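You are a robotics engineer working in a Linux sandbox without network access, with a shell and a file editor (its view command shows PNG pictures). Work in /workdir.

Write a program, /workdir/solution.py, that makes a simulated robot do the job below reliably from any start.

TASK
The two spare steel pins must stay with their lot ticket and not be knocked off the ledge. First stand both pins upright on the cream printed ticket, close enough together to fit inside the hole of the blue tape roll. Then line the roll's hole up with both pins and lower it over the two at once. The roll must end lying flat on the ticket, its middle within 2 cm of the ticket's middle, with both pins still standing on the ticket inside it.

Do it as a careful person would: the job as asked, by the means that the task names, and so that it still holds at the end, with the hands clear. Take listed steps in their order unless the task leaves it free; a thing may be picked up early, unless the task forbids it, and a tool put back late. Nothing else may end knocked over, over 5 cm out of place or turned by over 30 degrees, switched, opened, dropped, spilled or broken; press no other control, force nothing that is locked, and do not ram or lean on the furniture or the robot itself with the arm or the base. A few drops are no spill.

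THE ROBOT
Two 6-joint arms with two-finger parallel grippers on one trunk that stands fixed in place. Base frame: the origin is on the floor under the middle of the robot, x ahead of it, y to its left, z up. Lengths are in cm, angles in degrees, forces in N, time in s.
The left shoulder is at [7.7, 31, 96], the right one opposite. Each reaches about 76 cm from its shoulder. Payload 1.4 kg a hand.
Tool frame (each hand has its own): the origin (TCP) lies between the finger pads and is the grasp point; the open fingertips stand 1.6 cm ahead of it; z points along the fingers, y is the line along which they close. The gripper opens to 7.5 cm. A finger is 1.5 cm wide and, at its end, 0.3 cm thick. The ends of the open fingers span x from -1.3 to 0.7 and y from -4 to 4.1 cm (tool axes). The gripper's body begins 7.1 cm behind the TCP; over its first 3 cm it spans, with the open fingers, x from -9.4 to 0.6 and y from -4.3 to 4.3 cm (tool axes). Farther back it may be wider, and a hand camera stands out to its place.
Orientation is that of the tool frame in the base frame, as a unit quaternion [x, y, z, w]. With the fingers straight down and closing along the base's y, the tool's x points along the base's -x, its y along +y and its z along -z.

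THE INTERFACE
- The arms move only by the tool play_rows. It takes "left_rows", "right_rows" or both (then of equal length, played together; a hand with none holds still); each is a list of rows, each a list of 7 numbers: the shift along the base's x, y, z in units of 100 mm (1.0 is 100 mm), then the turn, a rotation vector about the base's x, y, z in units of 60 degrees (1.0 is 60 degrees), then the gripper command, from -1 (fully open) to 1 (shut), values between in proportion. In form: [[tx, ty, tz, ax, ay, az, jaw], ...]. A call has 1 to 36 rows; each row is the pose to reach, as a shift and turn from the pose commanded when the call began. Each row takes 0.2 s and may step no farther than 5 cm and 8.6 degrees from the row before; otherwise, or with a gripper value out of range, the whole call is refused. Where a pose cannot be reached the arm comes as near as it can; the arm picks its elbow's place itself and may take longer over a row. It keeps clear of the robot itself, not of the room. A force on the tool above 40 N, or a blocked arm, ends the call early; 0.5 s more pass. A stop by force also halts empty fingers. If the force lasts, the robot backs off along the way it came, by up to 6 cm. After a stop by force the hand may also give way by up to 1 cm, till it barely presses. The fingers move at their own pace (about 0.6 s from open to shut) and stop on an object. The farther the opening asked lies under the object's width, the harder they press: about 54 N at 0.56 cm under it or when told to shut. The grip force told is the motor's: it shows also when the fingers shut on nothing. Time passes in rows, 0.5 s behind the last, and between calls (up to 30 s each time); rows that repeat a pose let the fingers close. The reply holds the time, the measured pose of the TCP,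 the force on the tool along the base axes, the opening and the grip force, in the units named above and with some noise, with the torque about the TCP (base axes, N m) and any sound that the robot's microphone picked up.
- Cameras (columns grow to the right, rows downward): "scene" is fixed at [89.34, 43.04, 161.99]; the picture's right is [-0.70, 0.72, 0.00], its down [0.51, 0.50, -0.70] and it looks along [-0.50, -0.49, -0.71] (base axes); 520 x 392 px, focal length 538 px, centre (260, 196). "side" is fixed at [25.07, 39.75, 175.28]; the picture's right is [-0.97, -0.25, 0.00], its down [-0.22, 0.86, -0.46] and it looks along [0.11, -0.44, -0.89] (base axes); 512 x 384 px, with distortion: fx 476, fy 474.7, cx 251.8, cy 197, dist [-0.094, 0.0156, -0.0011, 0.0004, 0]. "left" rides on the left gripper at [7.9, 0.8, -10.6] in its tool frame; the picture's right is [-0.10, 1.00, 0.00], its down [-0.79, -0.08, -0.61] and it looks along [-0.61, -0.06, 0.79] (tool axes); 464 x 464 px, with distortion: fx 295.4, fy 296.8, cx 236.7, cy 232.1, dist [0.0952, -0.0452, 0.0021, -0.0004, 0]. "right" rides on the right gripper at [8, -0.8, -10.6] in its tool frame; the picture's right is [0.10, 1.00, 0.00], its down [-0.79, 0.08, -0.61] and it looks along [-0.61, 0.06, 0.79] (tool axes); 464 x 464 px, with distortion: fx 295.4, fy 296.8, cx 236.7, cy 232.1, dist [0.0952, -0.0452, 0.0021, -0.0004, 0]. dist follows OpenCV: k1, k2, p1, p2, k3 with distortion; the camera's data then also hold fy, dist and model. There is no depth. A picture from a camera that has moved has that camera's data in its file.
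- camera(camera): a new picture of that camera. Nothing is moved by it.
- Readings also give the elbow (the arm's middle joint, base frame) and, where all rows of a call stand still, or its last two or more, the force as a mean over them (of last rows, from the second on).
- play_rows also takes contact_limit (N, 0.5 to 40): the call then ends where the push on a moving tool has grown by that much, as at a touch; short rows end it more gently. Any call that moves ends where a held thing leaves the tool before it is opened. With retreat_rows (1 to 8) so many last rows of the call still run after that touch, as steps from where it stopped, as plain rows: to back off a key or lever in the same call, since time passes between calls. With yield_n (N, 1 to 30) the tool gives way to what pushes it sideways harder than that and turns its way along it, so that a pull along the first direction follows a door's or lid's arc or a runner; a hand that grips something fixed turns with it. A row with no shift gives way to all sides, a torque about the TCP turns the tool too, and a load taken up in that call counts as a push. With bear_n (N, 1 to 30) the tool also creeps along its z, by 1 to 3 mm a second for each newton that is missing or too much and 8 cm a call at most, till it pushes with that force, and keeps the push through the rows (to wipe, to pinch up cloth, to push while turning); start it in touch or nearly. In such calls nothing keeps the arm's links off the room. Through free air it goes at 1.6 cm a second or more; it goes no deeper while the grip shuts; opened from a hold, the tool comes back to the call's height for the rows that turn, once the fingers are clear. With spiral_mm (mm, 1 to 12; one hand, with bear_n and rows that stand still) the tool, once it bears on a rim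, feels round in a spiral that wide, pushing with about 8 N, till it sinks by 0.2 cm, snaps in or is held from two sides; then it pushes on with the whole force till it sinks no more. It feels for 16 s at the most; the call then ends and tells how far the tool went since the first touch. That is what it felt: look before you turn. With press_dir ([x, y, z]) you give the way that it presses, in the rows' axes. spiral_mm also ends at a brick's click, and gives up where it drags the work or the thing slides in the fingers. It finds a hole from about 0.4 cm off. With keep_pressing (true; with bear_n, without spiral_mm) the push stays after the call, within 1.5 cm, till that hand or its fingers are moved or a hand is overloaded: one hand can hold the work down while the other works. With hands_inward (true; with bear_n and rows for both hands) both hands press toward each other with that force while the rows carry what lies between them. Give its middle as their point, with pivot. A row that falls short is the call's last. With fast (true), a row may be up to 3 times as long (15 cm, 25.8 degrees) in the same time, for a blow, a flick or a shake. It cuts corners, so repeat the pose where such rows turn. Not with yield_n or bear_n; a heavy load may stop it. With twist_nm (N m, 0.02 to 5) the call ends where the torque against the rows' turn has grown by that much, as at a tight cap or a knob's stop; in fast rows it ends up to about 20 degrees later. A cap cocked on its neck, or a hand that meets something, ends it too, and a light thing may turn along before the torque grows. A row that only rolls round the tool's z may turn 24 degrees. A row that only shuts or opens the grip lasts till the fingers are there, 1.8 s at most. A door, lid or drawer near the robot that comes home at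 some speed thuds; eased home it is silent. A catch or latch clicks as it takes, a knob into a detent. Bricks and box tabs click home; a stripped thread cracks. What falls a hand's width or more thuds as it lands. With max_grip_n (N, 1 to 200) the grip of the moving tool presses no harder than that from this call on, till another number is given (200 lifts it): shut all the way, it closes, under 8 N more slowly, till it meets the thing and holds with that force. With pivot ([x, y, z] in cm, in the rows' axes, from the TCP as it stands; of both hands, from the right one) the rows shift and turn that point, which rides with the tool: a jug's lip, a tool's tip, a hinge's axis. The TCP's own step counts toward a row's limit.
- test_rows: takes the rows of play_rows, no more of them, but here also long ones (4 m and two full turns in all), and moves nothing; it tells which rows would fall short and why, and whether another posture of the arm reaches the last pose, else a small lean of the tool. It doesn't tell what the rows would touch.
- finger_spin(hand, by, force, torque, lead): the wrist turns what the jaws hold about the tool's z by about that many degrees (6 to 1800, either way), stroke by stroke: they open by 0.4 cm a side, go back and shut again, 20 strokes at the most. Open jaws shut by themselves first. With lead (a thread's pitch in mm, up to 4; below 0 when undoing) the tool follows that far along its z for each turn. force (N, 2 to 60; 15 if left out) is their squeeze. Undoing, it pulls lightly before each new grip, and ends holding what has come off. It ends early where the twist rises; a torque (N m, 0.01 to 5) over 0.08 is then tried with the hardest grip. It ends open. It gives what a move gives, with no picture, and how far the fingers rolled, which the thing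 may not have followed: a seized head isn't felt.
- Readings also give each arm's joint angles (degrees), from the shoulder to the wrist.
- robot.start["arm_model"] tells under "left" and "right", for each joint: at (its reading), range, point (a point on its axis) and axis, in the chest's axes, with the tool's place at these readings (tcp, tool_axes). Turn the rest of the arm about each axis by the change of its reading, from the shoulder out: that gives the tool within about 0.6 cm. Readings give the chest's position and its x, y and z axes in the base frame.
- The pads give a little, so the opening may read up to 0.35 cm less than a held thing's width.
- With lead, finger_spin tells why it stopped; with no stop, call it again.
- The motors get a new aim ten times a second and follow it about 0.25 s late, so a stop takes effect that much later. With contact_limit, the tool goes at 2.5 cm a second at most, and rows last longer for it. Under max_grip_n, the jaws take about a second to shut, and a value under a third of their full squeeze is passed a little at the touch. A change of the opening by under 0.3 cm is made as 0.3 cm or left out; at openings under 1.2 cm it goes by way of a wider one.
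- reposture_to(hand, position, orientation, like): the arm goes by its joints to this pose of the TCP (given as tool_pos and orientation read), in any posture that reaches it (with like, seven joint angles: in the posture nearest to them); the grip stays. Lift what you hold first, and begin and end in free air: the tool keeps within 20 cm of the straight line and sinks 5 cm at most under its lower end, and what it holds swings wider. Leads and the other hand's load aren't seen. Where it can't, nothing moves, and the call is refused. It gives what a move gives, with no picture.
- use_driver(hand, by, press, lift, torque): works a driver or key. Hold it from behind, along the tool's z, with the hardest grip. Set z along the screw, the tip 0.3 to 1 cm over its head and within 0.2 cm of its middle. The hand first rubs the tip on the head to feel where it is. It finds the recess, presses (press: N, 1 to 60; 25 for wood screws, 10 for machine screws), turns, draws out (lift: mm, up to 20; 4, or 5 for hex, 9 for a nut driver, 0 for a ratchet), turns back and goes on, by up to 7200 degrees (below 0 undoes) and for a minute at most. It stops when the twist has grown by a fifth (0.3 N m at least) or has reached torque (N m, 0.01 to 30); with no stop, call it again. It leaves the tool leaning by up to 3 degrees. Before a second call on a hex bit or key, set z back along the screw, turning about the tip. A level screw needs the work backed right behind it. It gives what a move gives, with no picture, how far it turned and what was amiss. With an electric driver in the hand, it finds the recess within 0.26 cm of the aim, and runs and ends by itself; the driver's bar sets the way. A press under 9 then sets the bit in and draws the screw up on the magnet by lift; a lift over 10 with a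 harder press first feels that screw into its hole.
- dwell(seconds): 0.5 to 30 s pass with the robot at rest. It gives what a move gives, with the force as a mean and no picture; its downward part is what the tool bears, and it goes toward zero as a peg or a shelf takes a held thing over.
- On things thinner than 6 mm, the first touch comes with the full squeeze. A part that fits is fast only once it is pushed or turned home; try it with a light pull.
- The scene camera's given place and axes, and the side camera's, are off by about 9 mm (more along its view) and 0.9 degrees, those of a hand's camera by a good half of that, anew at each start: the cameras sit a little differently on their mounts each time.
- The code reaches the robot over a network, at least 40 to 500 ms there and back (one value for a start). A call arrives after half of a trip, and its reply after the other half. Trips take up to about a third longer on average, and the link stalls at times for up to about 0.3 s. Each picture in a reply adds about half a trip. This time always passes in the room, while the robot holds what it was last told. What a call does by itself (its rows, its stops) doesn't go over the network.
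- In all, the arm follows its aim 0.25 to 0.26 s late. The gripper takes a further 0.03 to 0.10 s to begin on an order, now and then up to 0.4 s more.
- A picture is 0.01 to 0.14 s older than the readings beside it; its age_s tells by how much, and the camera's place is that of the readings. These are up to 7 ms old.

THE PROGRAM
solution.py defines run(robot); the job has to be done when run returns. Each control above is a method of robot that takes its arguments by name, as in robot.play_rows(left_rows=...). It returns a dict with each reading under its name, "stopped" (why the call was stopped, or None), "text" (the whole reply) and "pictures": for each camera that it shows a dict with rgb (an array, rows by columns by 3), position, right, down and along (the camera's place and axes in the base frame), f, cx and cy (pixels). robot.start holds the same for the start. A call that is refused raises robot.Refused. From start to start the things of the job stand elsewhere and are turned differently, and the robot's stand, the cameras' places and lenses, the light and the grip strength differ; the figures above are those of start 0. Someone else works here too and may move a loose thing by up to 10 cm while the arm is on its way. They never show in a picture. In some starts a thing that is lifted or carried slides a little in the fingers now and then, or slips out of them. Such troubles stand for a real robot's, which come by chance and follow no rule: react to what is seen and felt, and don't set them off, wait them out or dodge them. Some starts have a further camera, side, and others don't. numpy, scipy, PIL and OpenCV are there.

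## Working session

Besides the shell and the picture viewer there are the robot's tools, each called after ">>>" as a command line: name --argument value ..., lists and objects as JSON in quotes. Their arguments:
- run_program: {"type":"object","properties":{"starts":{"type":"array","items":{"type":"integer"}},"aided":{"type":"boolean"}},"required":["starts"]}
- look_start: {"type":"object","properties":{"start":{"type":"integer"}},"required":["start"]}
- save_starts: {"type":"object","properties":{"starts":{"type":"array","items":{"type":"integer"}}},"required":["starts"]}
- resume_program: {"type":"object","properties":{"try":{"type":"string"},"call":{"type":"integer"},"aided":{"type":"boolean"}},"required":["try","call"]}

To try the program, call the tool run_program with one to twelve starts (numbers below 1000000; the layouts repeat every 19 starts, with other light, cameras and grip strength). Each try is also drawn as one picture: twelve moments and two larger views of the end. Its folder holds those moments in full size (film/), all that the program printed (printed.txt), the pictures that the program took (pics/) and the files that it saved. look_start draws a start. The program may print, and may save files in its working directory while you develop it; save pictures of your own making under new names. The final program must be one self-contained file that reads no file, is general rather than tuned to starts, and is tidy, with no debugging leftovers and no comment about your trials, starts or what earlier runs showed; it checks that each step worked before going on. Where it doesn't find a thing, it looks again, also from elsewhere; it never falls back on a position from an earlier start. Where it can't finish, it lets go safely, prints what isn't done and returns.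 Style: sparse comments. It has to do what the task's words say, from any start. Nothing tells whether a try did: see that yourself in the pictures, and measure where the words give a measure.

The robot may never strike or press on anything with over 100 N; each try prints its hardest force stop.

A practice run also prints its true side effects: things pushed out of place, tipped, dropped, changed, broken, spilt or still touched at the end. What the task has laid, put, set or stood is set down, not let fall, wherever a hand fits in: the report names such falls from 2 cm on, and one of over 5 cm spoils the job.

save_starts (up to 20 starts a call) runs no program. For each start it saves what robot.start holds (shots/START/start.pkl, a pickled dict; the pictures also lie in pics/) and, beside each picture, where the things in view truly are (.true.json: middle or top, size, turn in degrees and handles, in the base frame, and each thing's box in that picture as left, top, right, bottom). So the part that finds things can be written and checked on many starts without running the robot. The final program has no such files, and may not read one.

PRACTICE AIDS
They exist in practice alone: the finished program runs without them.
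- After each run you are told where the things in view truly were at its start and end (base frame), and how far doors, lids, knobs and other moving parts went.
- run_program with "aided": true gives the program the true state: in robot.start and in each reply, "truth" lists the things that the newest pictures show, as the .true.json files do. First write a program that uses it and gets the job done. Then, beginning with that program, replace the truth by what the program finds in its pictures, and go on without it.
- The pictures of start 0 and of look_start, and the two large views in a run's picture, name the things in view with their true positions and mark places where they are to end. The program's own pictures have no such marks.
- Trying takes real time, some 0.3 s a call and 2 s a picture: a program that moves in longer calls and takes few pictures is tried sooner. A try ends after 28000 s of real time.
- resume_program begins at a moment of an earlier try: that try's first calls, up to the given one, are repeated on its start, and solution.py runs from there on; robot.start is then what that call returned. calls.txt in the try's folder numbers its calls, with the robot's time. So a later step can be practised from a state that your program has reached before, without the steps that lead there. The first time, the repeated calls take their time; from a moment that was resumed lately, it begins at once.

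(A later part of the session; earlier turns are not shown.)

View /workdir/view/a.png

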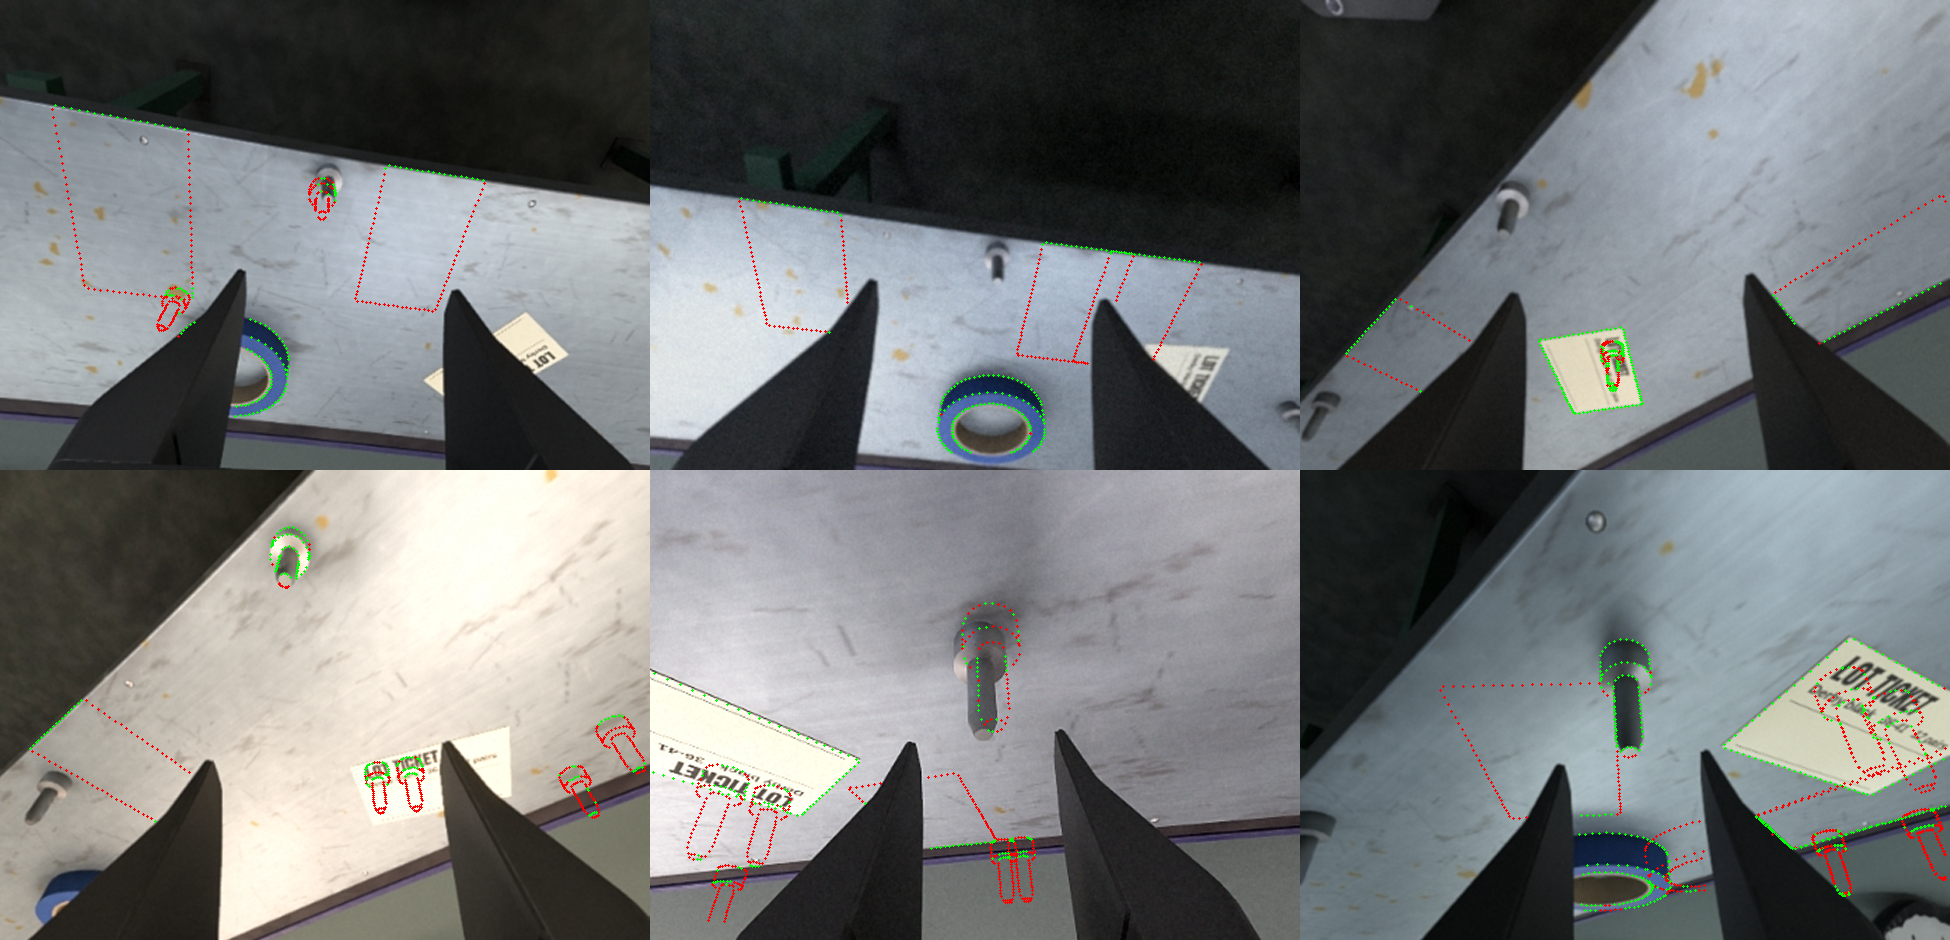

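```bash
cd /workdir && cat src/a_head.py src/b_pic.py
```

```text
"""Stand two pins on their lot ticket, then lower the tape roll over both.

Lengths are in cm and angles in radians. Heights count from the top of the ledge.
"""
from collections import namedtuple
from copy import copy

import cv2
import numpy as np
from numpy.linalg import norm
from scipy.linalg import block_diag
from scipy.ndimage import maximum_filter
from scipy.spatial.transform import Rotation

UP = np.array([0., 0., 1.])
DEG = np.pi / 180

HEAD_R, HEAD_H, NECK_H = .973, 1.2, 1.31
SHANK_R, SHOULDER_H, TIP_R, PIN_H = .477, 3.96, .287, 4.49
ROLL_R, CORE_R, HOLE_R, ROLL_H = 5.6, 4.1, 3.8, 2.5
TICKET_HALF = np.array([6., 3.75])
WORK_HEIGHT = 75.5  # first guess only: each camera measures the ledge's height

# What lies to the right of an outline, compared with its left: (brightness, warmth).
BRIGHT, DARK, WARM, COLD, ANY = (1, 0), (-1, 0), (0, 1), (0, -1), (0, 0)


def rotation(vector):
    return cv2.Rodrigues(np.array(vector, float))[0]


def rotvec(matrix):
    return Rotation.from_matrix(matrix).as_rotvec()


def unit(v):
    return v / np.maximum(norm(v, axis=-1, keepdims=True), 1e-9)


def heading(angle):
    return np.array([np.cos(angle), np.sin(angle)])


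def bearing(v):
    return np.arctan2(v[1], v[0])


def grid(*axes):
    return np.stack(np.meshgrid(*axes, indexing='ij'), -1)


def circle(radius, height, angles):
    return np.c_[radius * np.cos(angles), radius * np.sin(angles), np.full(len(angles), height)]


# An outline is an array of rows: point (3), tangent (3), contrast (2).

def line(a, b, count, contrast):
    a, b = np.array(a, float), np.array(b, float)
    share = (np.arange(count) + .5)[:, None] / count
    return np.c_[a + share * (b - a), np.tile([*unit(b - a), *contrast], (count, 1))]


def arc(radius, height, first, last, count, contrast):
    angles = (first + (last - first) * (np.arange(count) + .5) / count) * DEG
    return np.c_[circle(radius, height, angles), circle(1, 0, angles + np.pi / 2),
                 np.tile(contrast, (count, 1))]


def flanks(low, high, count, contrast, eye):
    """Silhouette of a cone between two (radius, height) rings, seen from (radius, height)."""
    slope = (high[0] - low[0]) / (high[1] - low[1])
    c = np.clip((low[0] + slope * (eye[1] - low[1])) / eye[0], -.9, .9)
    s = np.sqrt(1 - c * c)
    a, b = (np.array([r * c, r * s, h]) for r, h in (low, high))
    return np.r_[line(a, b, count, contrast), line(b * [1, -1, 1], a * [1, -1, 1], count, contrast)]


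def facing(base, axis, eye):
    """Axes of a round thing with x toward the eye, and the eye's (radius, height) in them."""
    height = (eye - base) @ axis
    out = eye - base - height * axis
    return np.array([unit(out), np.cross(axis, unit(out)), axis]), (norm(out) + 1e-6, height)


def moved(outline, axes, shift):
    return np.c_[outline[:, :3] @ axes + shift, outline[:, 3:6] @ axes, outline[:, 6:]]


def pin_outline(base, axis, eye):
    axes, view = facing(base, axis, eye)
    return moved(np.r_[
        arc(HEAD_R, 0, -80, 80, 12, BRIGHT),
        flanks((HEAD_R, 0), (HEAD_R, HEAD_H), 5, BRIGHT, view),
        arc(HEAD_R, HEAD_H, -80, 80, 12, DARK),
        arc(HEAD_R, HEAD_H, 95, 135, 3, ANY),
        arc(HEAD_R, HEAD_H, -135, -95, 3, ANY),
        arc(SHANK_R, NECK_H, -70, 70, 6, BRIGHT),
        flanks((SHANK_R, NECK_H + .1), (SHANK_R, SHOULDER_H), 12, BRIGHT, view),
        flanks((SHANK_R, SHOULDER_H), (TIP_R, PIN_H), 2, BRIGHT, view),
        arc(TIP_R, PIN_H, -60, 60, 4, DARK),
        arc(TIP_R, PIN_H, 120, 240, 4, ANY)], axes, base)


def roll_outline(base, axis, eye):
    axes, view = facing(base, axis, eye)
    side = np.arccos(min(ROLL_R / view[0], .95)) / DEG
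    return moved(np.r_[
        arc(ROLL_R, 0, 3 - side, side - 3, 30, BRIGHT),
        arc(ROLL_R, ROLL_H, side + 3, 357 - side, 40, WARM),
        arc(ROLL_R, ROLL_H, 5 - side, side - 5, 20, DARK),
        arc(CORE_R, ROLL_H, 0, 360, 60, COLD),
        flanks((ROLL_R, .1), (ROLL_R, ROLL_H - .1), 4, BRIGHT, view)], axes, base)


def ticket_outline(middle, turn):
    corners = np.c_[TICKET_HALF * [[1, -1], [1, 1], [-1, 1], [-1, -1]], np.zeros(4)]
    sides = [line(corners[i - 1], corners[i], 18 if i % 2 else 28, COLD) for i in range(4)]
    return moved(np.vstack(sides), rotation(turn * UP).T, middle)


def finger_outline(width):
    """Both fingers as the hand camera sees them, in the tool frame."""
    corners = np.array([(.5, 2.07, -4.3), (.5, .75, -1.15), (.5, .267, 1.55), (.5, .024, 1.55),
                        (-.61, .024, 1.67), (-2.06, .024, 0), (-3.43, .024, -2.2)])
    corners[:, 1] += width / 2
    one = np.vstack([line(a, b, count, BRIGHT)
                     for a, b, count in zip(corners, corners[1:], (8, 12, 3, 3, 8, 8))])
    return np.r_[one, one * [1, -1, 1, -1, 1, -1, 1, 1]]


def finger_solids(width):
    """Convex pieces of the fingers, in the tool frame."""
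    tip = [(.5, .25, 1.55), (-.7, .25, 1.55)]
    waist = [(.5, .65, -1.4), (-3.4, .6, -1.4)]
    root = [(.5, 2.4, -5.8), (-9, 2.4, -5.8)]
    return [(np.r_[part, part * [1, 0, 1]] + [0, width / 2, 0]) * [1, side, 1]
            for part in (np.array(tip + waist), np.array(waist + root)) for side in (1, -1)]


def round_solids(kind, base, axis, eye):
    """Convex pieces of a pin or of the roll."""
    angles = np.linspace(0, 2 * np.pi, 19)
    if kind == 'roll':
        parts = [np.vstack([circle(r, h, angles[i:i + 2]) for r in (HOLE_R, ROLL_R) for h in (0, ROLL_H)])
                 for i in range(18)]
    else:
        parts = [np.r_[circle(r, 0, angles), circle(r, h, angles)]
                 for r, h in ((HEAD_R, HEAD_H), (SHANK_R, PIN_H))]
    axes = facing(base, axis, eye)[0]
    return [part @ axes + base for part in parts]


class Picture:
    """A camera picture; points are given in the camera's own axes."""

    def __init__(self, shot):
        self.rgb = rgb = cv2.GaussianBlur(shot['rgb'].astype(np.float32), (0, 0), .7)
        warmth = (rgb[..., 0] - rgb[..., 2]) / (rgb[..., 0] + rgb[..., 2] + 20)
        self.image = np.dstack([rgb.mean(2), warmth])
        self.lit = np.log(.3 * np.percentile(self.image[..., 0], 90) + 15)
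        self.hidden = np.zeros(rgb.shape[:2], np.uint8)
        self.size = np.array(rgb.shape[1::-1])
        self.focal = np.array([shot['f'], shot.get('fy', shot['f'])])
        self.centre = np.array([shot['cx'], shot['cy']])
        self.lens = np.zeros(5) if shot.get('dist') is None else shot['dist']

    def without_print(self):
        """The picture with thin dark marks wiped out, and creaminess in place of warmth."""
        rgb = cv2.morphologyEx(self.rgb, cv2.MORPH_CLOSE, np.ones((11, 11), np.uint8))
        yellow, blue, light = rgb[..., :2].mean(2), rgb[..., 2], rgb.mean(2)
        plain = copy(self)
        plain.image = np.dstack([light, 2 * (yellow - blue) / (yellow + blue + 20) + .3 * np.log(light + 15)])
        return plain

    def pixels(self, points):
        depth = np.maximum(points[..., 2], .5)
        x, y = points[..., 0] / depth, points[..., 1] / depth
        r2 = np.minimum(x * x + y * y, 1.6)
        k1, k2, p1, p2, k3 = self.lens
        k = 1 + r2 * (k1 + r2 * (k2 + r2 * k3))
        return np.stack([x * k + 2 * p1 * x * y + p2 * (r2 + 2 * x * x),
                         y * k + p1 * (r2 + 2 * y * y) + 2 * p2 * x * y], -1) * self.focal + self.centre

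    def sample(self, pixels):
        flat = pixels.reshape(len(pixels), -1, 2).astype(np.float32)
        values = cv2.remap(self.image, flat, None, cv2.INTER_LINEAR, borderMode=cv2.BORDER_REPLICATE)
        return values.reshape(pixels.shape)

    def shows(self, pixels):
        cell = np.clip(np.round(pixels), 0, self.size - 1).astype(int)
        inside = ((pixels > 2) & (pixels < self.size - 3)).all(-1)
        return inside & (self.hidden[cell[..., 1], cell[..., 0]] == 0)

    def hide(self, solids):
        for solid in solids:
            hull = cv2.convexHull(np.clip(self.pixels(solid), -5000, 5000).round().astype(np.int32))
            cv2.fillConvexPoly(self.hidden, hull, 1)
            cv2.polylines(self.hidden, [hull], True, 1, 4)

    def across(self, points, tangents):
        pixels = self.pixels(points)
        return pixels, unit(self.pixels(points + .01 * tangents) - pixels)[..., ::-1] * [-1, 1]

    def edges(self, pixels, normals, contrast, reach):
        """Offset of the likeliest edge along each normal, and a weight for it."""
        steps = np.arange(-reach - 1.5, reach + 1.6, .5)
        spots = pixels[:, None] + steps[:, None] * normals[:, None]
        along = normals[:, None, ::-1] * [1, -1]
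        profile = sum(self.sample(spots + k * along) for k in (-1, 0, 1)) / 3
        change = profile[:, 4:] - profile[:, :-4]
        change[..., 0] /= profile[..., 0].mean(1, keepdims=True) + 15
        change[..., 1] *= 3
        gain = (change * contrast[:, None]).sum(-1)
        gain = np.where(contrast[:, 1:] == 0, np.maximum(gain, .6 * norm(change * [1, .5], axis=-1)), gain)
        before, here, after, steps = gain[:, :-2], gain[:, 1:-1], gain[:, 2:], steps[3:-3]
        peaks = np.where((here >= before) & (here > after), np.maximum(here, 0), 0)
        best = np.arange(len(gain)), np.argmax(peaks * np.exp(-(steps / reach) ** 2), 1)
        bend = np.minimum(before[best] - 2 * here[best] + after[best], -1e-6)
        offsets = steps[best[1]] + .25 * np.clip((before[best] - after[best]) / bend, -1, 1)
        return offsets, np.clip((peaks[best] - .025) / .06, 0, 1)

    def best_shift(self, outline, shifts):
        """The shift of an outline that gives it the most contrast."""
        pixels, normals = self.across(outline[:, :3] + shifts[:, None], outline[:, 3:6])
        right, left = self.sample(pixels + 2 * normals), self.sample(pixels - 2 * normals)
        change = (right - left) * [1, 3]
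        change[..., 0] /= (right[..., 0] + left[..., 0]) / 2 + 15
        gain = np.clip((change * outline[:, 6:]).sum(-1), -.3, .3) * self.shows(pixels)
        return shifts[np.argmax(gain.mean(1))]

    def fit(self, model, prior, spread, reaches, start=None):
        """Fit the outline model(x) to the edges.

        Returns x, its covariance, the share of the outline in view and how well that part fits.
        """
        x = np.array(prior if start is None else start, float)
        belief = np.linalg.inv(spread)
        for reach in reaches:
            outline = model(x)
            pixels, normals = self.across(outline[:, :3], outline[:, 3:6])
            seen = self.shows(pixels)
            offsets, weights = self.edges(pixels, normals, outline[:, 6:], reach)
            slopes = np.stack([((self.pixels(model(x + d)[:, :3]) - pixels) * normals).sum(1) / 1e-4
                               for d in 1e-4 * np.eye(len(x))], 1)
            misses = offsets
            for share in (1, .6, .4, .3):
                robust = weights * seen / (1 + (misses / (share * reach)) ** 2) ** 2
                covariance = np.linalg.inv(slopes.T @ (slopes * robust[:, None]) + belief)
                step = covariance @ (slopes.T @ (robust * offsets) + belief @ (prior - x))
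                misses = offsets - slopes @ step
            x = x + step
        self.last = (pixels, normals, offsets, weights, misses, seen)  # DEV
        return x, covariance, seen.mean(), (weights * seen * (abs(misses) < 1)).sum() / max(seen.sum(), 1)


CELL = .3


class TopView:
    """Coarse search for things in a picture that is laid out on the ledge's plane."""

    def __init__(self, picture, eye, axes, within):
        self.picture, self.eye, self.axes, self.within = picture, eye, axes, within
        low = np.maximum(eye[:2] - within, [20, -65])
        high = np.maximum(np.minimum(eye[:2] + within, [80, 65]), low + 15)
        self.cells = grid(np.arange(low[0], high[0], CELL), np.arange(low[1], high[1], CELL))

    def read(self, points, picture=None):
        pixels = self.picture.pixels((points - self.eye) @ self.axes.T)
        values = (picture or self.picture).sample(pixels)
        seen = self.picture.shows(pixels) & (norm(points - self.eye, axis=-1) < self.within)
        return np.log(values[..., 0] + 15), values[..., 1], seen.astype(np.float32)

    def level(self, height, picture=None):
        return self.read(np.dstack([self.cells, np.full(self.cells.shape[:2], height)]), picture)

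    def peaks(self, score, least, count, apart):
        found = np.argwhere((score > least) & (score == maximum_filter(score, int(apart / CELL) | 1)))
        return sorted(map(tuple, found), key=lambda cell: -score[cell])[:count]

    def ledge(self):
        """Normal of the ledge's long edges, and their distances along it."""
        light, _, seen = self.level(0)
        rise = (np.clip(light[4:] - light[:-4], -.5, .5) * seen[4:] * seen[:-4]).ravel()
        options = []
        for angle in np.arange(-20, 20.1, .5) * DEG:
            bins = np.clip(self.cells[2:-2] @ heading(angle) / CELL, 0, 399).astype(int).ravel()
            profile = np.bincount(bins, rise, 400)
            near = np.argmax(profile[:200])
            far = near + 50 + np.argmin(profile[near + 50:near + 150])
            options.append((profile[near] - profile[far], angle, near * CELL, far * CELL))
        _, angle, near, far = max(options)
        return heading(angle), near, far

    def rolls(self):
        _, warmth, seen = self.level(ROLL_H)
        blue = np.clip((-warmth - .17) / .08, 0, 1) * seen
        radius = norm(grid(*[np.arange(-20, 21) * CELL] * 2), axis=-1)
        shares = []
        for zone in ((radius > CORE_R) & (radius < ROLL_R), radius < HOLE_R):
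            kernel = (zone / zone.sum()).astype(np.float32)
            cover, view = (cv2.filter2D(m, -1, kernel, borderType=cv2.BORDER_CONSTANT) for m in (blue, seen))
            shares.append(cover / (view + .2))
        score = shares[0] - shares[1]
        return [(score[cell], np.r_[self.cells[cell], 0]) for cell in self.peaks(score, .3, 2, 8)]

    def tickets(self):
        light, warmth, seen = self.level(0)
        seen = cv2.erode(seen * (warmth > -.25), np.ones((5, 5), np.uint8))
        usable = seen * cv2.erode((light > self.picture.lit).astype(np.float32), np.ones((5, 5), np.uint8))
        cream = self.level(0, self.picture.without_print())[1]
        slope = np.stack(np.gradient(cv2.GaussianBlur(cream, (0, 0), 1.6)), -1)
        span = grid(*[np.arange(-25, 26) * CELL] * 2)
        turns = np.arange(0, 180, 6) * DEG
        scores = []
        for turn in turns:
            total = view = 0
            for k in (0, 1):
                normal, along = heading(turn + k * np.pi / 2), heading(turn + (1 - k) * np.pi / 2)
                gain = np.tanh(slope @ normal / .018) * usable
                sides = np.maximum(1 - abs(abs(span @ normal) - TICKET_HALF[k]) / CELL, 0)
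                sides = (sides * (abs(span @ along) < TICKET_HALF[1 - k])).astype(np.float32)
                sides /= 2 * sides.sum()
                total += cv2.filter2D(gain, -1, -np.sign(span @ normal) * sides, borderType=cv2.BORDER_CONSTANT)
                view += cv2.filter2D(seen, -1, sides, borderType=cv2.BORDER_CONSTANT)
            scores.append(total / (view + .3))
        score, turn = np.max(scores, 0), turns[np.argmax(scores, 0)]
        return [(score[cell], np.r_[self.cells[cell], turn[cell]]) for cell in self.peaks(score, .2, 3, 6)]

    def pins(self):
        """A pin shows a dark head side with a light top, and a shank that stands out on both sides."""
        out = unit(self.eye[:2] - self.cells)
        across = out[..., ::-1] * [-1, 1]

        def light(a, b, height):
            spots = np.dstack([self.cells + a * out + b * across, np.full(out.shape[:2], height)])
            return self.read(spots)[0]

        side = [light(.97 * np.cos(a), .97 * np.sin(a), .55) for a in (-.6, 0, .6)]
        side = .5 * (np.mean(side, 0) + np.max(side, 0))
        front = np.min([light(1.6 * np.cos(a), 1.6 * np.sin(a), 0) for a in (-.6, 0, .6)], 0)
        beside = np.minimum(light(.3, 1.6, .4), light(.3, -1.6, .4))
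        top = np.mean([light(.73 * np.cos(a), .73 * np.sin(a), 1.28) for a in (-1.2, -.4, .4, 1.2)], 0)
        shank = []
        for height in (2.2, 2.9, 3.6):
            left, right = (light(0, b, height) - light(.2, 0, height) for b in (1.05, -1.05))
            shank.append(np.maximum(np.minimum(left, right), -.5 * np.maximum(left, right)))
        cues = np.tanh(np.maximum([front - side, beside - side, top - side, np.mean(shank, 0) + .08], 0) / .5)
        score = np.prod(cues, 0) ** .25 * self.level(1.5)[2] * (beside > self.picture.lit)
        self.score = score  # DEV
        return [(score[cell], np.r_[self.cells[cell], 0]) for cell in self.peaks(score, .15, 6, 2.5)]
```

```bash
cd /workdir && cat src/c_cam.py src/d_arm.py
```

```text
LYING_SLOPE = np.arctan2(HEAD_R - SHANK_R, SHOULDER_H - HEAD_H)


class Thing:
    """A pin, the roll or the ticket on the ledge; place is x, y and turn."""

    def __init__(self, kind, place, lying=False):
        self.kind, self.place, self.lying = kind, np.array(place, float), lying
        self.in_view = False

    @property
    def xy(self):
        return self.place[:2]

    def pose(self, place=None):
        """Middle of its foot, and its axis."""
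        place = self.place if place is None else place
        if not self.lying:
            return np.r_[place[:2], 0], UP
        axis = np.r_[np.cos(LYING_SLOPE) * heading(place[2]), -np.sin(LYING_SLOPE)]
        return np.r_[place[:2], HEAD_R * np.cos(LYING_SLOPE)] - HEAD_H * axis, axis

    def outline(self, place, eye):
        if self.kind == 'ticket':
            return ticket_outline(np.r_[place[:2], 0], place[2])
        return OUTLINES[self.kind](*self.pose(place), eye)

    def gap(self, points):
        """Distance of points from the thing."""
        spots = points[..., :2] - self.xy
        radius = norm(spots, axis=-1)
        if self.kind == 'roll':
            prisms = [(np.maximum(radius - ROLL_R, HOLE_R - radius), ROLL_H)]
        elif self.lying:
            along = np.clip(spots @ heading(self.place[2]), -.6, 2.6)[..., None] * heading(self.place[2])
            prisms = [(norm(spots - along, axis=-1) - HEAD_R, 2 * HEAD_R)]
        else:
            prisms = [(radius - SHANK_R, PIN_H), (radius - HEAD_R, NECK_H)]
        return np.min([np.hypot(np.maximum(beside, 0), np.maximum(points[..., 2] - height, 0))
                       for beside, height in prisms], 0)


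OUTLINES = {'pin': pin_outline, 'roll': roll_outline}


class Held:
    """What the fingers hold: its foot and axis in the tool frame."""

    def __init__(self, kind, base, axis):
        self.kind, self.base, self.axis = kind, base, axis


def seen_from(outline, eye, axes):
    return moved(outline, axes.T, -axes @ eye)


def in_tool_frame(arm_position, arm_axes, shot):
    axes = Rotation.from_matrix([shot['right'], shot['down'], shot['along']]).as_matrix()
    return (shot['position'] - arm_position) @ arm_axes, axes @ arm_axes


class HandCamera:
    """Sees things relative to the fingers, and learns how far the arm's readings are off.

    Its state is the ledge's height in the arm's readings and the hand's unread lean about x and y.
    """

    LOOSEST = np.array([1.2, 3 * DEG, 3 * DEG]) ** 2

    def __init__(self, position, frame, shot):
        self.told = self.mount = in_tool_frame(position, frame, shot)
        self.mount_quality = 0
        self.state = np.array([WORK_HEIGHT, 0, 0])
        self.spread = np.diag(self.LOOSEST)
        self.position, self.frame = position, frame

    def take(self, shot, width):
        eye, axes = in_tool_frame(np.zeros(3), np.eye(3), shot)
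        frame = axes.T @ self.told[1]
        position = eye - frame @ self.told[0]
        way = norm(position - self.position) + 15 * norm(rotvec(frame @ self.frame.T))
        drift = np.array([.04 + .025 * way, *[(.15 + .1 * way) * DEG] * 2]) ** 2
        self.spread = self.spread + np.diag(np.clip(self.LOOSEST - np.diag(self.spread), 0, drift))
        self.position, self.frame = position, frame
        self.picture = Picture(shot)
        if width > 4 and self.mount_quality < .85:
            self.find_mount(width)
        eye, axes = self.mount
        self.picture.hide([(solid - eye) @ axes.T for solid in finger_solids(width)])
        self.picture.hidden[int(.7 * self.picture.size[1]):] = 1
        self.plain = self.picture.without_print()

    def find_mount(self, width):
        eye, axes = self.told
        fingers = finger_outline(width)

        def model(x):
            return seen_from(fingers, eye + x[:3], axes @ rotation(x[3:]))

        sideways = np.arange(-1.3, 1.31, .1)
        shift = self.picture.best_shift(model(np.zeros(6)),
                                        grid(sideways, sideways, np.arange(-2.4, 2.5, .3)).reshape(-1, 3))
        x, _, _, quality = self.picture.fit(model, np.zeros(6), np.diag(np.repeat([.6, .006], 3) ** 2),
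                                            (4, 3, 2, 2), np.r_[-shift @ axes, 0, 0, 0])
        if quality > max(self.mount_quality, .4):
            self.mount, self.mount_quality = (eye + x[:3], axes @ rotation(x[3:])), quality

    def tool(self, state=None):
        """True place and axes of the tool when the picture was taken."""
        state = self.state if state is None else state
        return self.position - state[0] * UP, rotation([*state[1:3], 0]) @ self.frame

    def view(self, state=None):
        position, frame = self.tool(state)
        return position + frame @ self.mount[0], self.mount[1] @ frame.T

    def measure_held(self, held):
        """Follow a held thing as it slides between the pads, then blank it out."""
        eye, axes = self.mount

        def pose(x):
            turn = rotation(x[3:])
            return turn @ held.base + x[:3], turn @ held.axis

        def model(x):
            return seen_from(OUTLINES[held.kind](*pose(x), eye), eye, axes)

        slides = np.arange(-1.5, 1.51, .15)
        slides = grid(slides, [-.15, 0, .15], slides).reshape(-1, 3)
        shift = self.picture.best_shift(model(np.zeros(6))[::2], slides @ axes.T) @ axes
        spread = np.diag(np.array([.4, .15, .4, .03, .1, .03]) ** 2)
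        fits = [self.picture.fit(model, np.zeros(6), spread, (8, 6, 4, 3, 2, 2), np.r_[start, 0, 0, 0])
                for start in (np.zeros(3), shift)]
        x, _, _, quality = max(fits, key=lambda fit: fit[3])
        if quality > .45:
            held.base, held.axis = pose(x)
        self.picture.hide([(solid - eye) @ axes.T for solid in round_solids(held.kind, held.base, held.axis, eye)])
        return quality

    def try_thing(self, thing, slack):
        def model(x):
            eye, axes = self.view(x[:3])
            return seen_from(thing.outline(x[3:], eye), eye, axes)

        picture = self.plain if thing.kind == 'ticket' else self.picture
        prior = np.r_[self.state, thing.place]
        if picture.shows(picture.pixels(model(prior)[:, :3])).mean() < .1:
            return None
        reaches = (6, 4, 3, 2, 2) if thing.kind == 'pin' else (12, 9, 6, 4, 3, 2, 2)
        least_seen = .5 if slack > 1 else .35 if thing.kind == 'pin' else .15
        best = None
        for trust, least_quality in ((self.spread, .7), (np.diag(self.LOOSEST), .8)):
            spread = block_diag(trust, np.diag(np.array([1, 1, .08]) * slack) ** 2)
            x, covariance, seen, quality = picture.fit(model, prior, spread, reaches)
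            change = x[:3] - self.state
            self.trace.append((thing.kind, slack, x, seen, quality, change @ np.linalg.solve(trust, change), picture.last))  # DEV
            if seen > least_seen and quality > least_quality and change @ np.linalg.solve(trust, change) < 25:
                best = quality * seen ** .2, x, covariance, thing
            if not .4 < quality < .8 or seen < .6:
                break
        return best

    def find(self, expected, within):
        """Things in the last picture, searched for everywhere and where they are expected."""
        self.trace = []  # DEV
        found, offset = [], np.zeros(3)
        for kind, most in (('roll', 1), ('ticket', 1), ('pin', 2)):
            top = TopView(self.picture, *self.view(), within)
            search = {'roll': top.rolls, 'ticket': top.tickets, 'pin': top.pins}[kind]
            seeds = [(Thing(kind, place), 3) for _, place in search()]
            seeds += [(Thing(kind, t.place + offset, t.lying), .6) for t in expected if t.kind == kind]
            for _ in range(most):
                fits = [fit for fit in (self.try_thing(*seed) for seed in seeds) if fit]
                if not fits:
                    break
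                _, x, covariance, seed = max(fits, key=lambda fit: fit[0])
                self.state, self.spread = x[:3], covariance[:3, :3]
                thing = Thing(kind, x[3:], seed.lying)
                found.append((thing, self.state, covariance[3:, :3] @ np.linalg.inv(self.spread)))
                for known in expected:
                    if kind == known.kind == 'ticket':
                        offset = np.r_[thing.xy - known.xy, 0]
                if kind != 'ticket':
                    eye, axes = self.view()
                    self.picture.hide([(s - eye) @ axes.T for s in round_solids(kind, *thing.pose(), eye)])
        for thing, state, coupling in found:
            thing.place += coupling @ (self.state - state)
        return [thing for thing, _, _ in found]


class Setback(Exception):
    """A step didn't work out; the job goes on from what is then seen."""


def tool_frame(yaw, tilt):
    """Fingers down, leaning outward by tilt; they close across the heading yaw."""
    return rotation(yaw * UP) @ rotation([0, -tilt, 0]) @ np.diag([-1., 1, -1])


class Arm:
    """Moves the tool to true poses over the ledge."""

    FRICTION_LAG = np.array([.19, .70, .5, .4, .25, .32]) * DEG
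    LEVER = 20  # cm that count as much as one radian

    def __init__(self, robot, side):
        self.robot, self.side = robot, side
        model = robot.start['arm_model'][side]
        chest, origin = np.transpose(robot.start['chest axes']), np.array(robot.start['chest position'])
        self.joints = norm(model['axis'], axis=1) > .5
        self.zero = np.radians(model['at'])[self.joints]
        self.limits = np.radians(model['range'])[self.joints] + [2 * DEG, -2 * DEG]
        self.pivots = np.array(model['point'])[self.joints] @ chest.T + origin
        self.axes = unit(np.array(model['axis'])[self.joints] @ chest.T)
        self.zero_pose = (chest @ model['tcp'] + origin,
                          Rotation.from_matrix(chest @ np.transpose(model['tool_axes'])).as_matrix())
        self.foot = self.pivots[0, :2]
        self.read(robot.start)
        self.command = self.position, self.frame
        self.friction = np.zeros(6)
        self.jaw = -1.
        self.held = None
        self.parked = False
        self.camera = HandCamera(self.position, self.frame, robot.start['pictures'][side])
        self.camera.take(robot.start['pictures'][side], self.width)

    def read(self, reply):
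        self.position = np.array(reply[self.side + '_tool_pos'])
        self.frame = Rotation.from_quat(reply[self.side + '_orientation']).as_matrix()
        self.angles = np.radians(reply[self.side + '_joint angles'])[self.joints]
        self.width = reply[self.side + '_width']

    def pose(self):
        height, *lean = self.camera.state
        return self.position - height * UP, rotation([*lean, 0]) @ self.frame

    def as_read(self, position, frame):
        height, *lean = self.camera.state
        return position + height * UP, rotation([*lean, 0]).T @ frame

    def forward(self, angles):
        turn, shift, pivots, axes = np.eye(3), np.zeros(3), [], []
        for pivot, axis, angle in zip(self.pivots, self.axes, angles - self.zero):
            pivots.append(turn @ pivot + shift)
            axes.append(turn @ axis)
            turn = turn @ rotation(axis * angle)
            shift = pivots[-1] - turn @ pivot
        position = turn @ self.zero_pose[0] + shift
        jacobian = np.c_[np.cross(axes, position - pivots), self.LEVER * np.array(axes)].T
        return position, turn @ self.zero_pose[1], jacobian

    def inverse(self, position, frame, angles):
        for _ in range(30):
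            here, turned, jacobian = self.forward(angles)
            miss = np.r_[position - here, self.LEVER * rotvec(frame @ turned.T)]
            if norm(miss) < .003:
                break
            step = jacobian.T @ np.linalg.solve(jacobian @ jacobian.T + .3 * np.eye(6), miss)
            angles = np.clip(angles + step * min(1, .4 / abs(step).max()), *self.limits.T)
        return angles, norm(miss), jacobian

    def reaches(self, position, frame, spare):
        out = position[:2] - self.foot
        if norm(out) + spare > 70 or (position + frame @ self.camera.mount[0])[0] < 18:
            return False
        farther = position + np.r_[spare * unit(out), 0]
        return self.inverse(*self.as_read(farther, frame), self.angles)[1] < .05

    def play(self, rows, **options):
        reply = self.robot.play_rows(**{self.side + '_rows': rows}, **options)
        self.read(reply)
        if reply['stopped']:
            self.command = self.position, self.frame
            raise Setback(reply['stopped'])

    def move(self, position, frame, speed, breakaway=.25 * DEG):
        """A straight move whose command leads each joint by what its friction holds back."""
        position, frame = self.as_read(position, frame)
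        shift, turn = position - self.position, rotvec(frame @ self.frame.T)
        count = int(np.clip(np.ceil(max(7.5 * norm(shift) / speed, norm(turn) / (4 * DEG))), 2, 35))
        angles, _, jacobian = self.inverse(self.position, self.frame, self.angles)
        sag = np.r_[self.command[0] - self.position, self.LEVER * rotvec(self.command[1] @ self.frame.T)]
        sag -= jacobian @ (self.FRICTION_LAG * self.friction)
        rows = []
        for share in np.arange(1, count + 1) / count:
            share = share * share * (3 - 2 * share)
            place, turned = self.position + share * shift, rotation(share * turn) @ self.frame
            before = angles
            angles, _, jacobian = self.inverse(place, turned, before)
            step = angles - before
            self.friction += (np.sign(step) - self.friction) * (1 - np.exp(-abs(step) / breakaway))
            lead = sag * np.exp(-share * norm(shift) / 15) + jacobian @ (self.FRICTION_LAG * self.friction)
            place, turned = place + lead[:3], rotation(lead[3:] / self.LEVER) @ turned
            rows.append([*((place - self.command[0]) / 10).tolist(),
                         *(rotvec(turned @ self.command[1].T) / (60 * DEG)).tolist(), self.jaw])
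        self.command, self.parked = (place, turned), False
        self.play(rows + rows[-1:])
        if norm(self.position - position) > 2.5:
            raise Setback('the arm fell short of its aim')

    def settle(self, position, frame, within=.12, tries=4):
        for _ in range(tries):
            if norm(self.pose()[0] - position) > within:
                self.move(position, frame, 4, breakaway=1.5 * DEG)

    def rise(self, height):
        position, frame = self.pose()
        if position[2] < height - .5:
            self.move(np.r_[position[:2], height], frame, 5)

    def grip(self, opening):
        jaw = float(np.clip(1 - opening / 3.75, -1, 1))
        if jaw != self.jaw:
            self.jaw = jaw
            self.play([[0, 0, 0, 0, 0, 0, jaw]] * 2, max_grip_n=32)

    def park(self):
        if not self.parked:
            self.rise(10)
            self.move(np.array([30, np.copysign(38, self.foot[1]), 21]), tool_frame(0, .2), 20)
            self.parked = True

    def look(self, expected, within):
        shot = self.robot.camera(camera=self.side)['pictures'][self.side]
        self.camera.take(shot, self.width)
        self.position, self.frame = self.camera.position, self.camera.frame
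        if self.held:
            self.camera.measure_held(self.held)
        return self.camera.find(expected, within)
```

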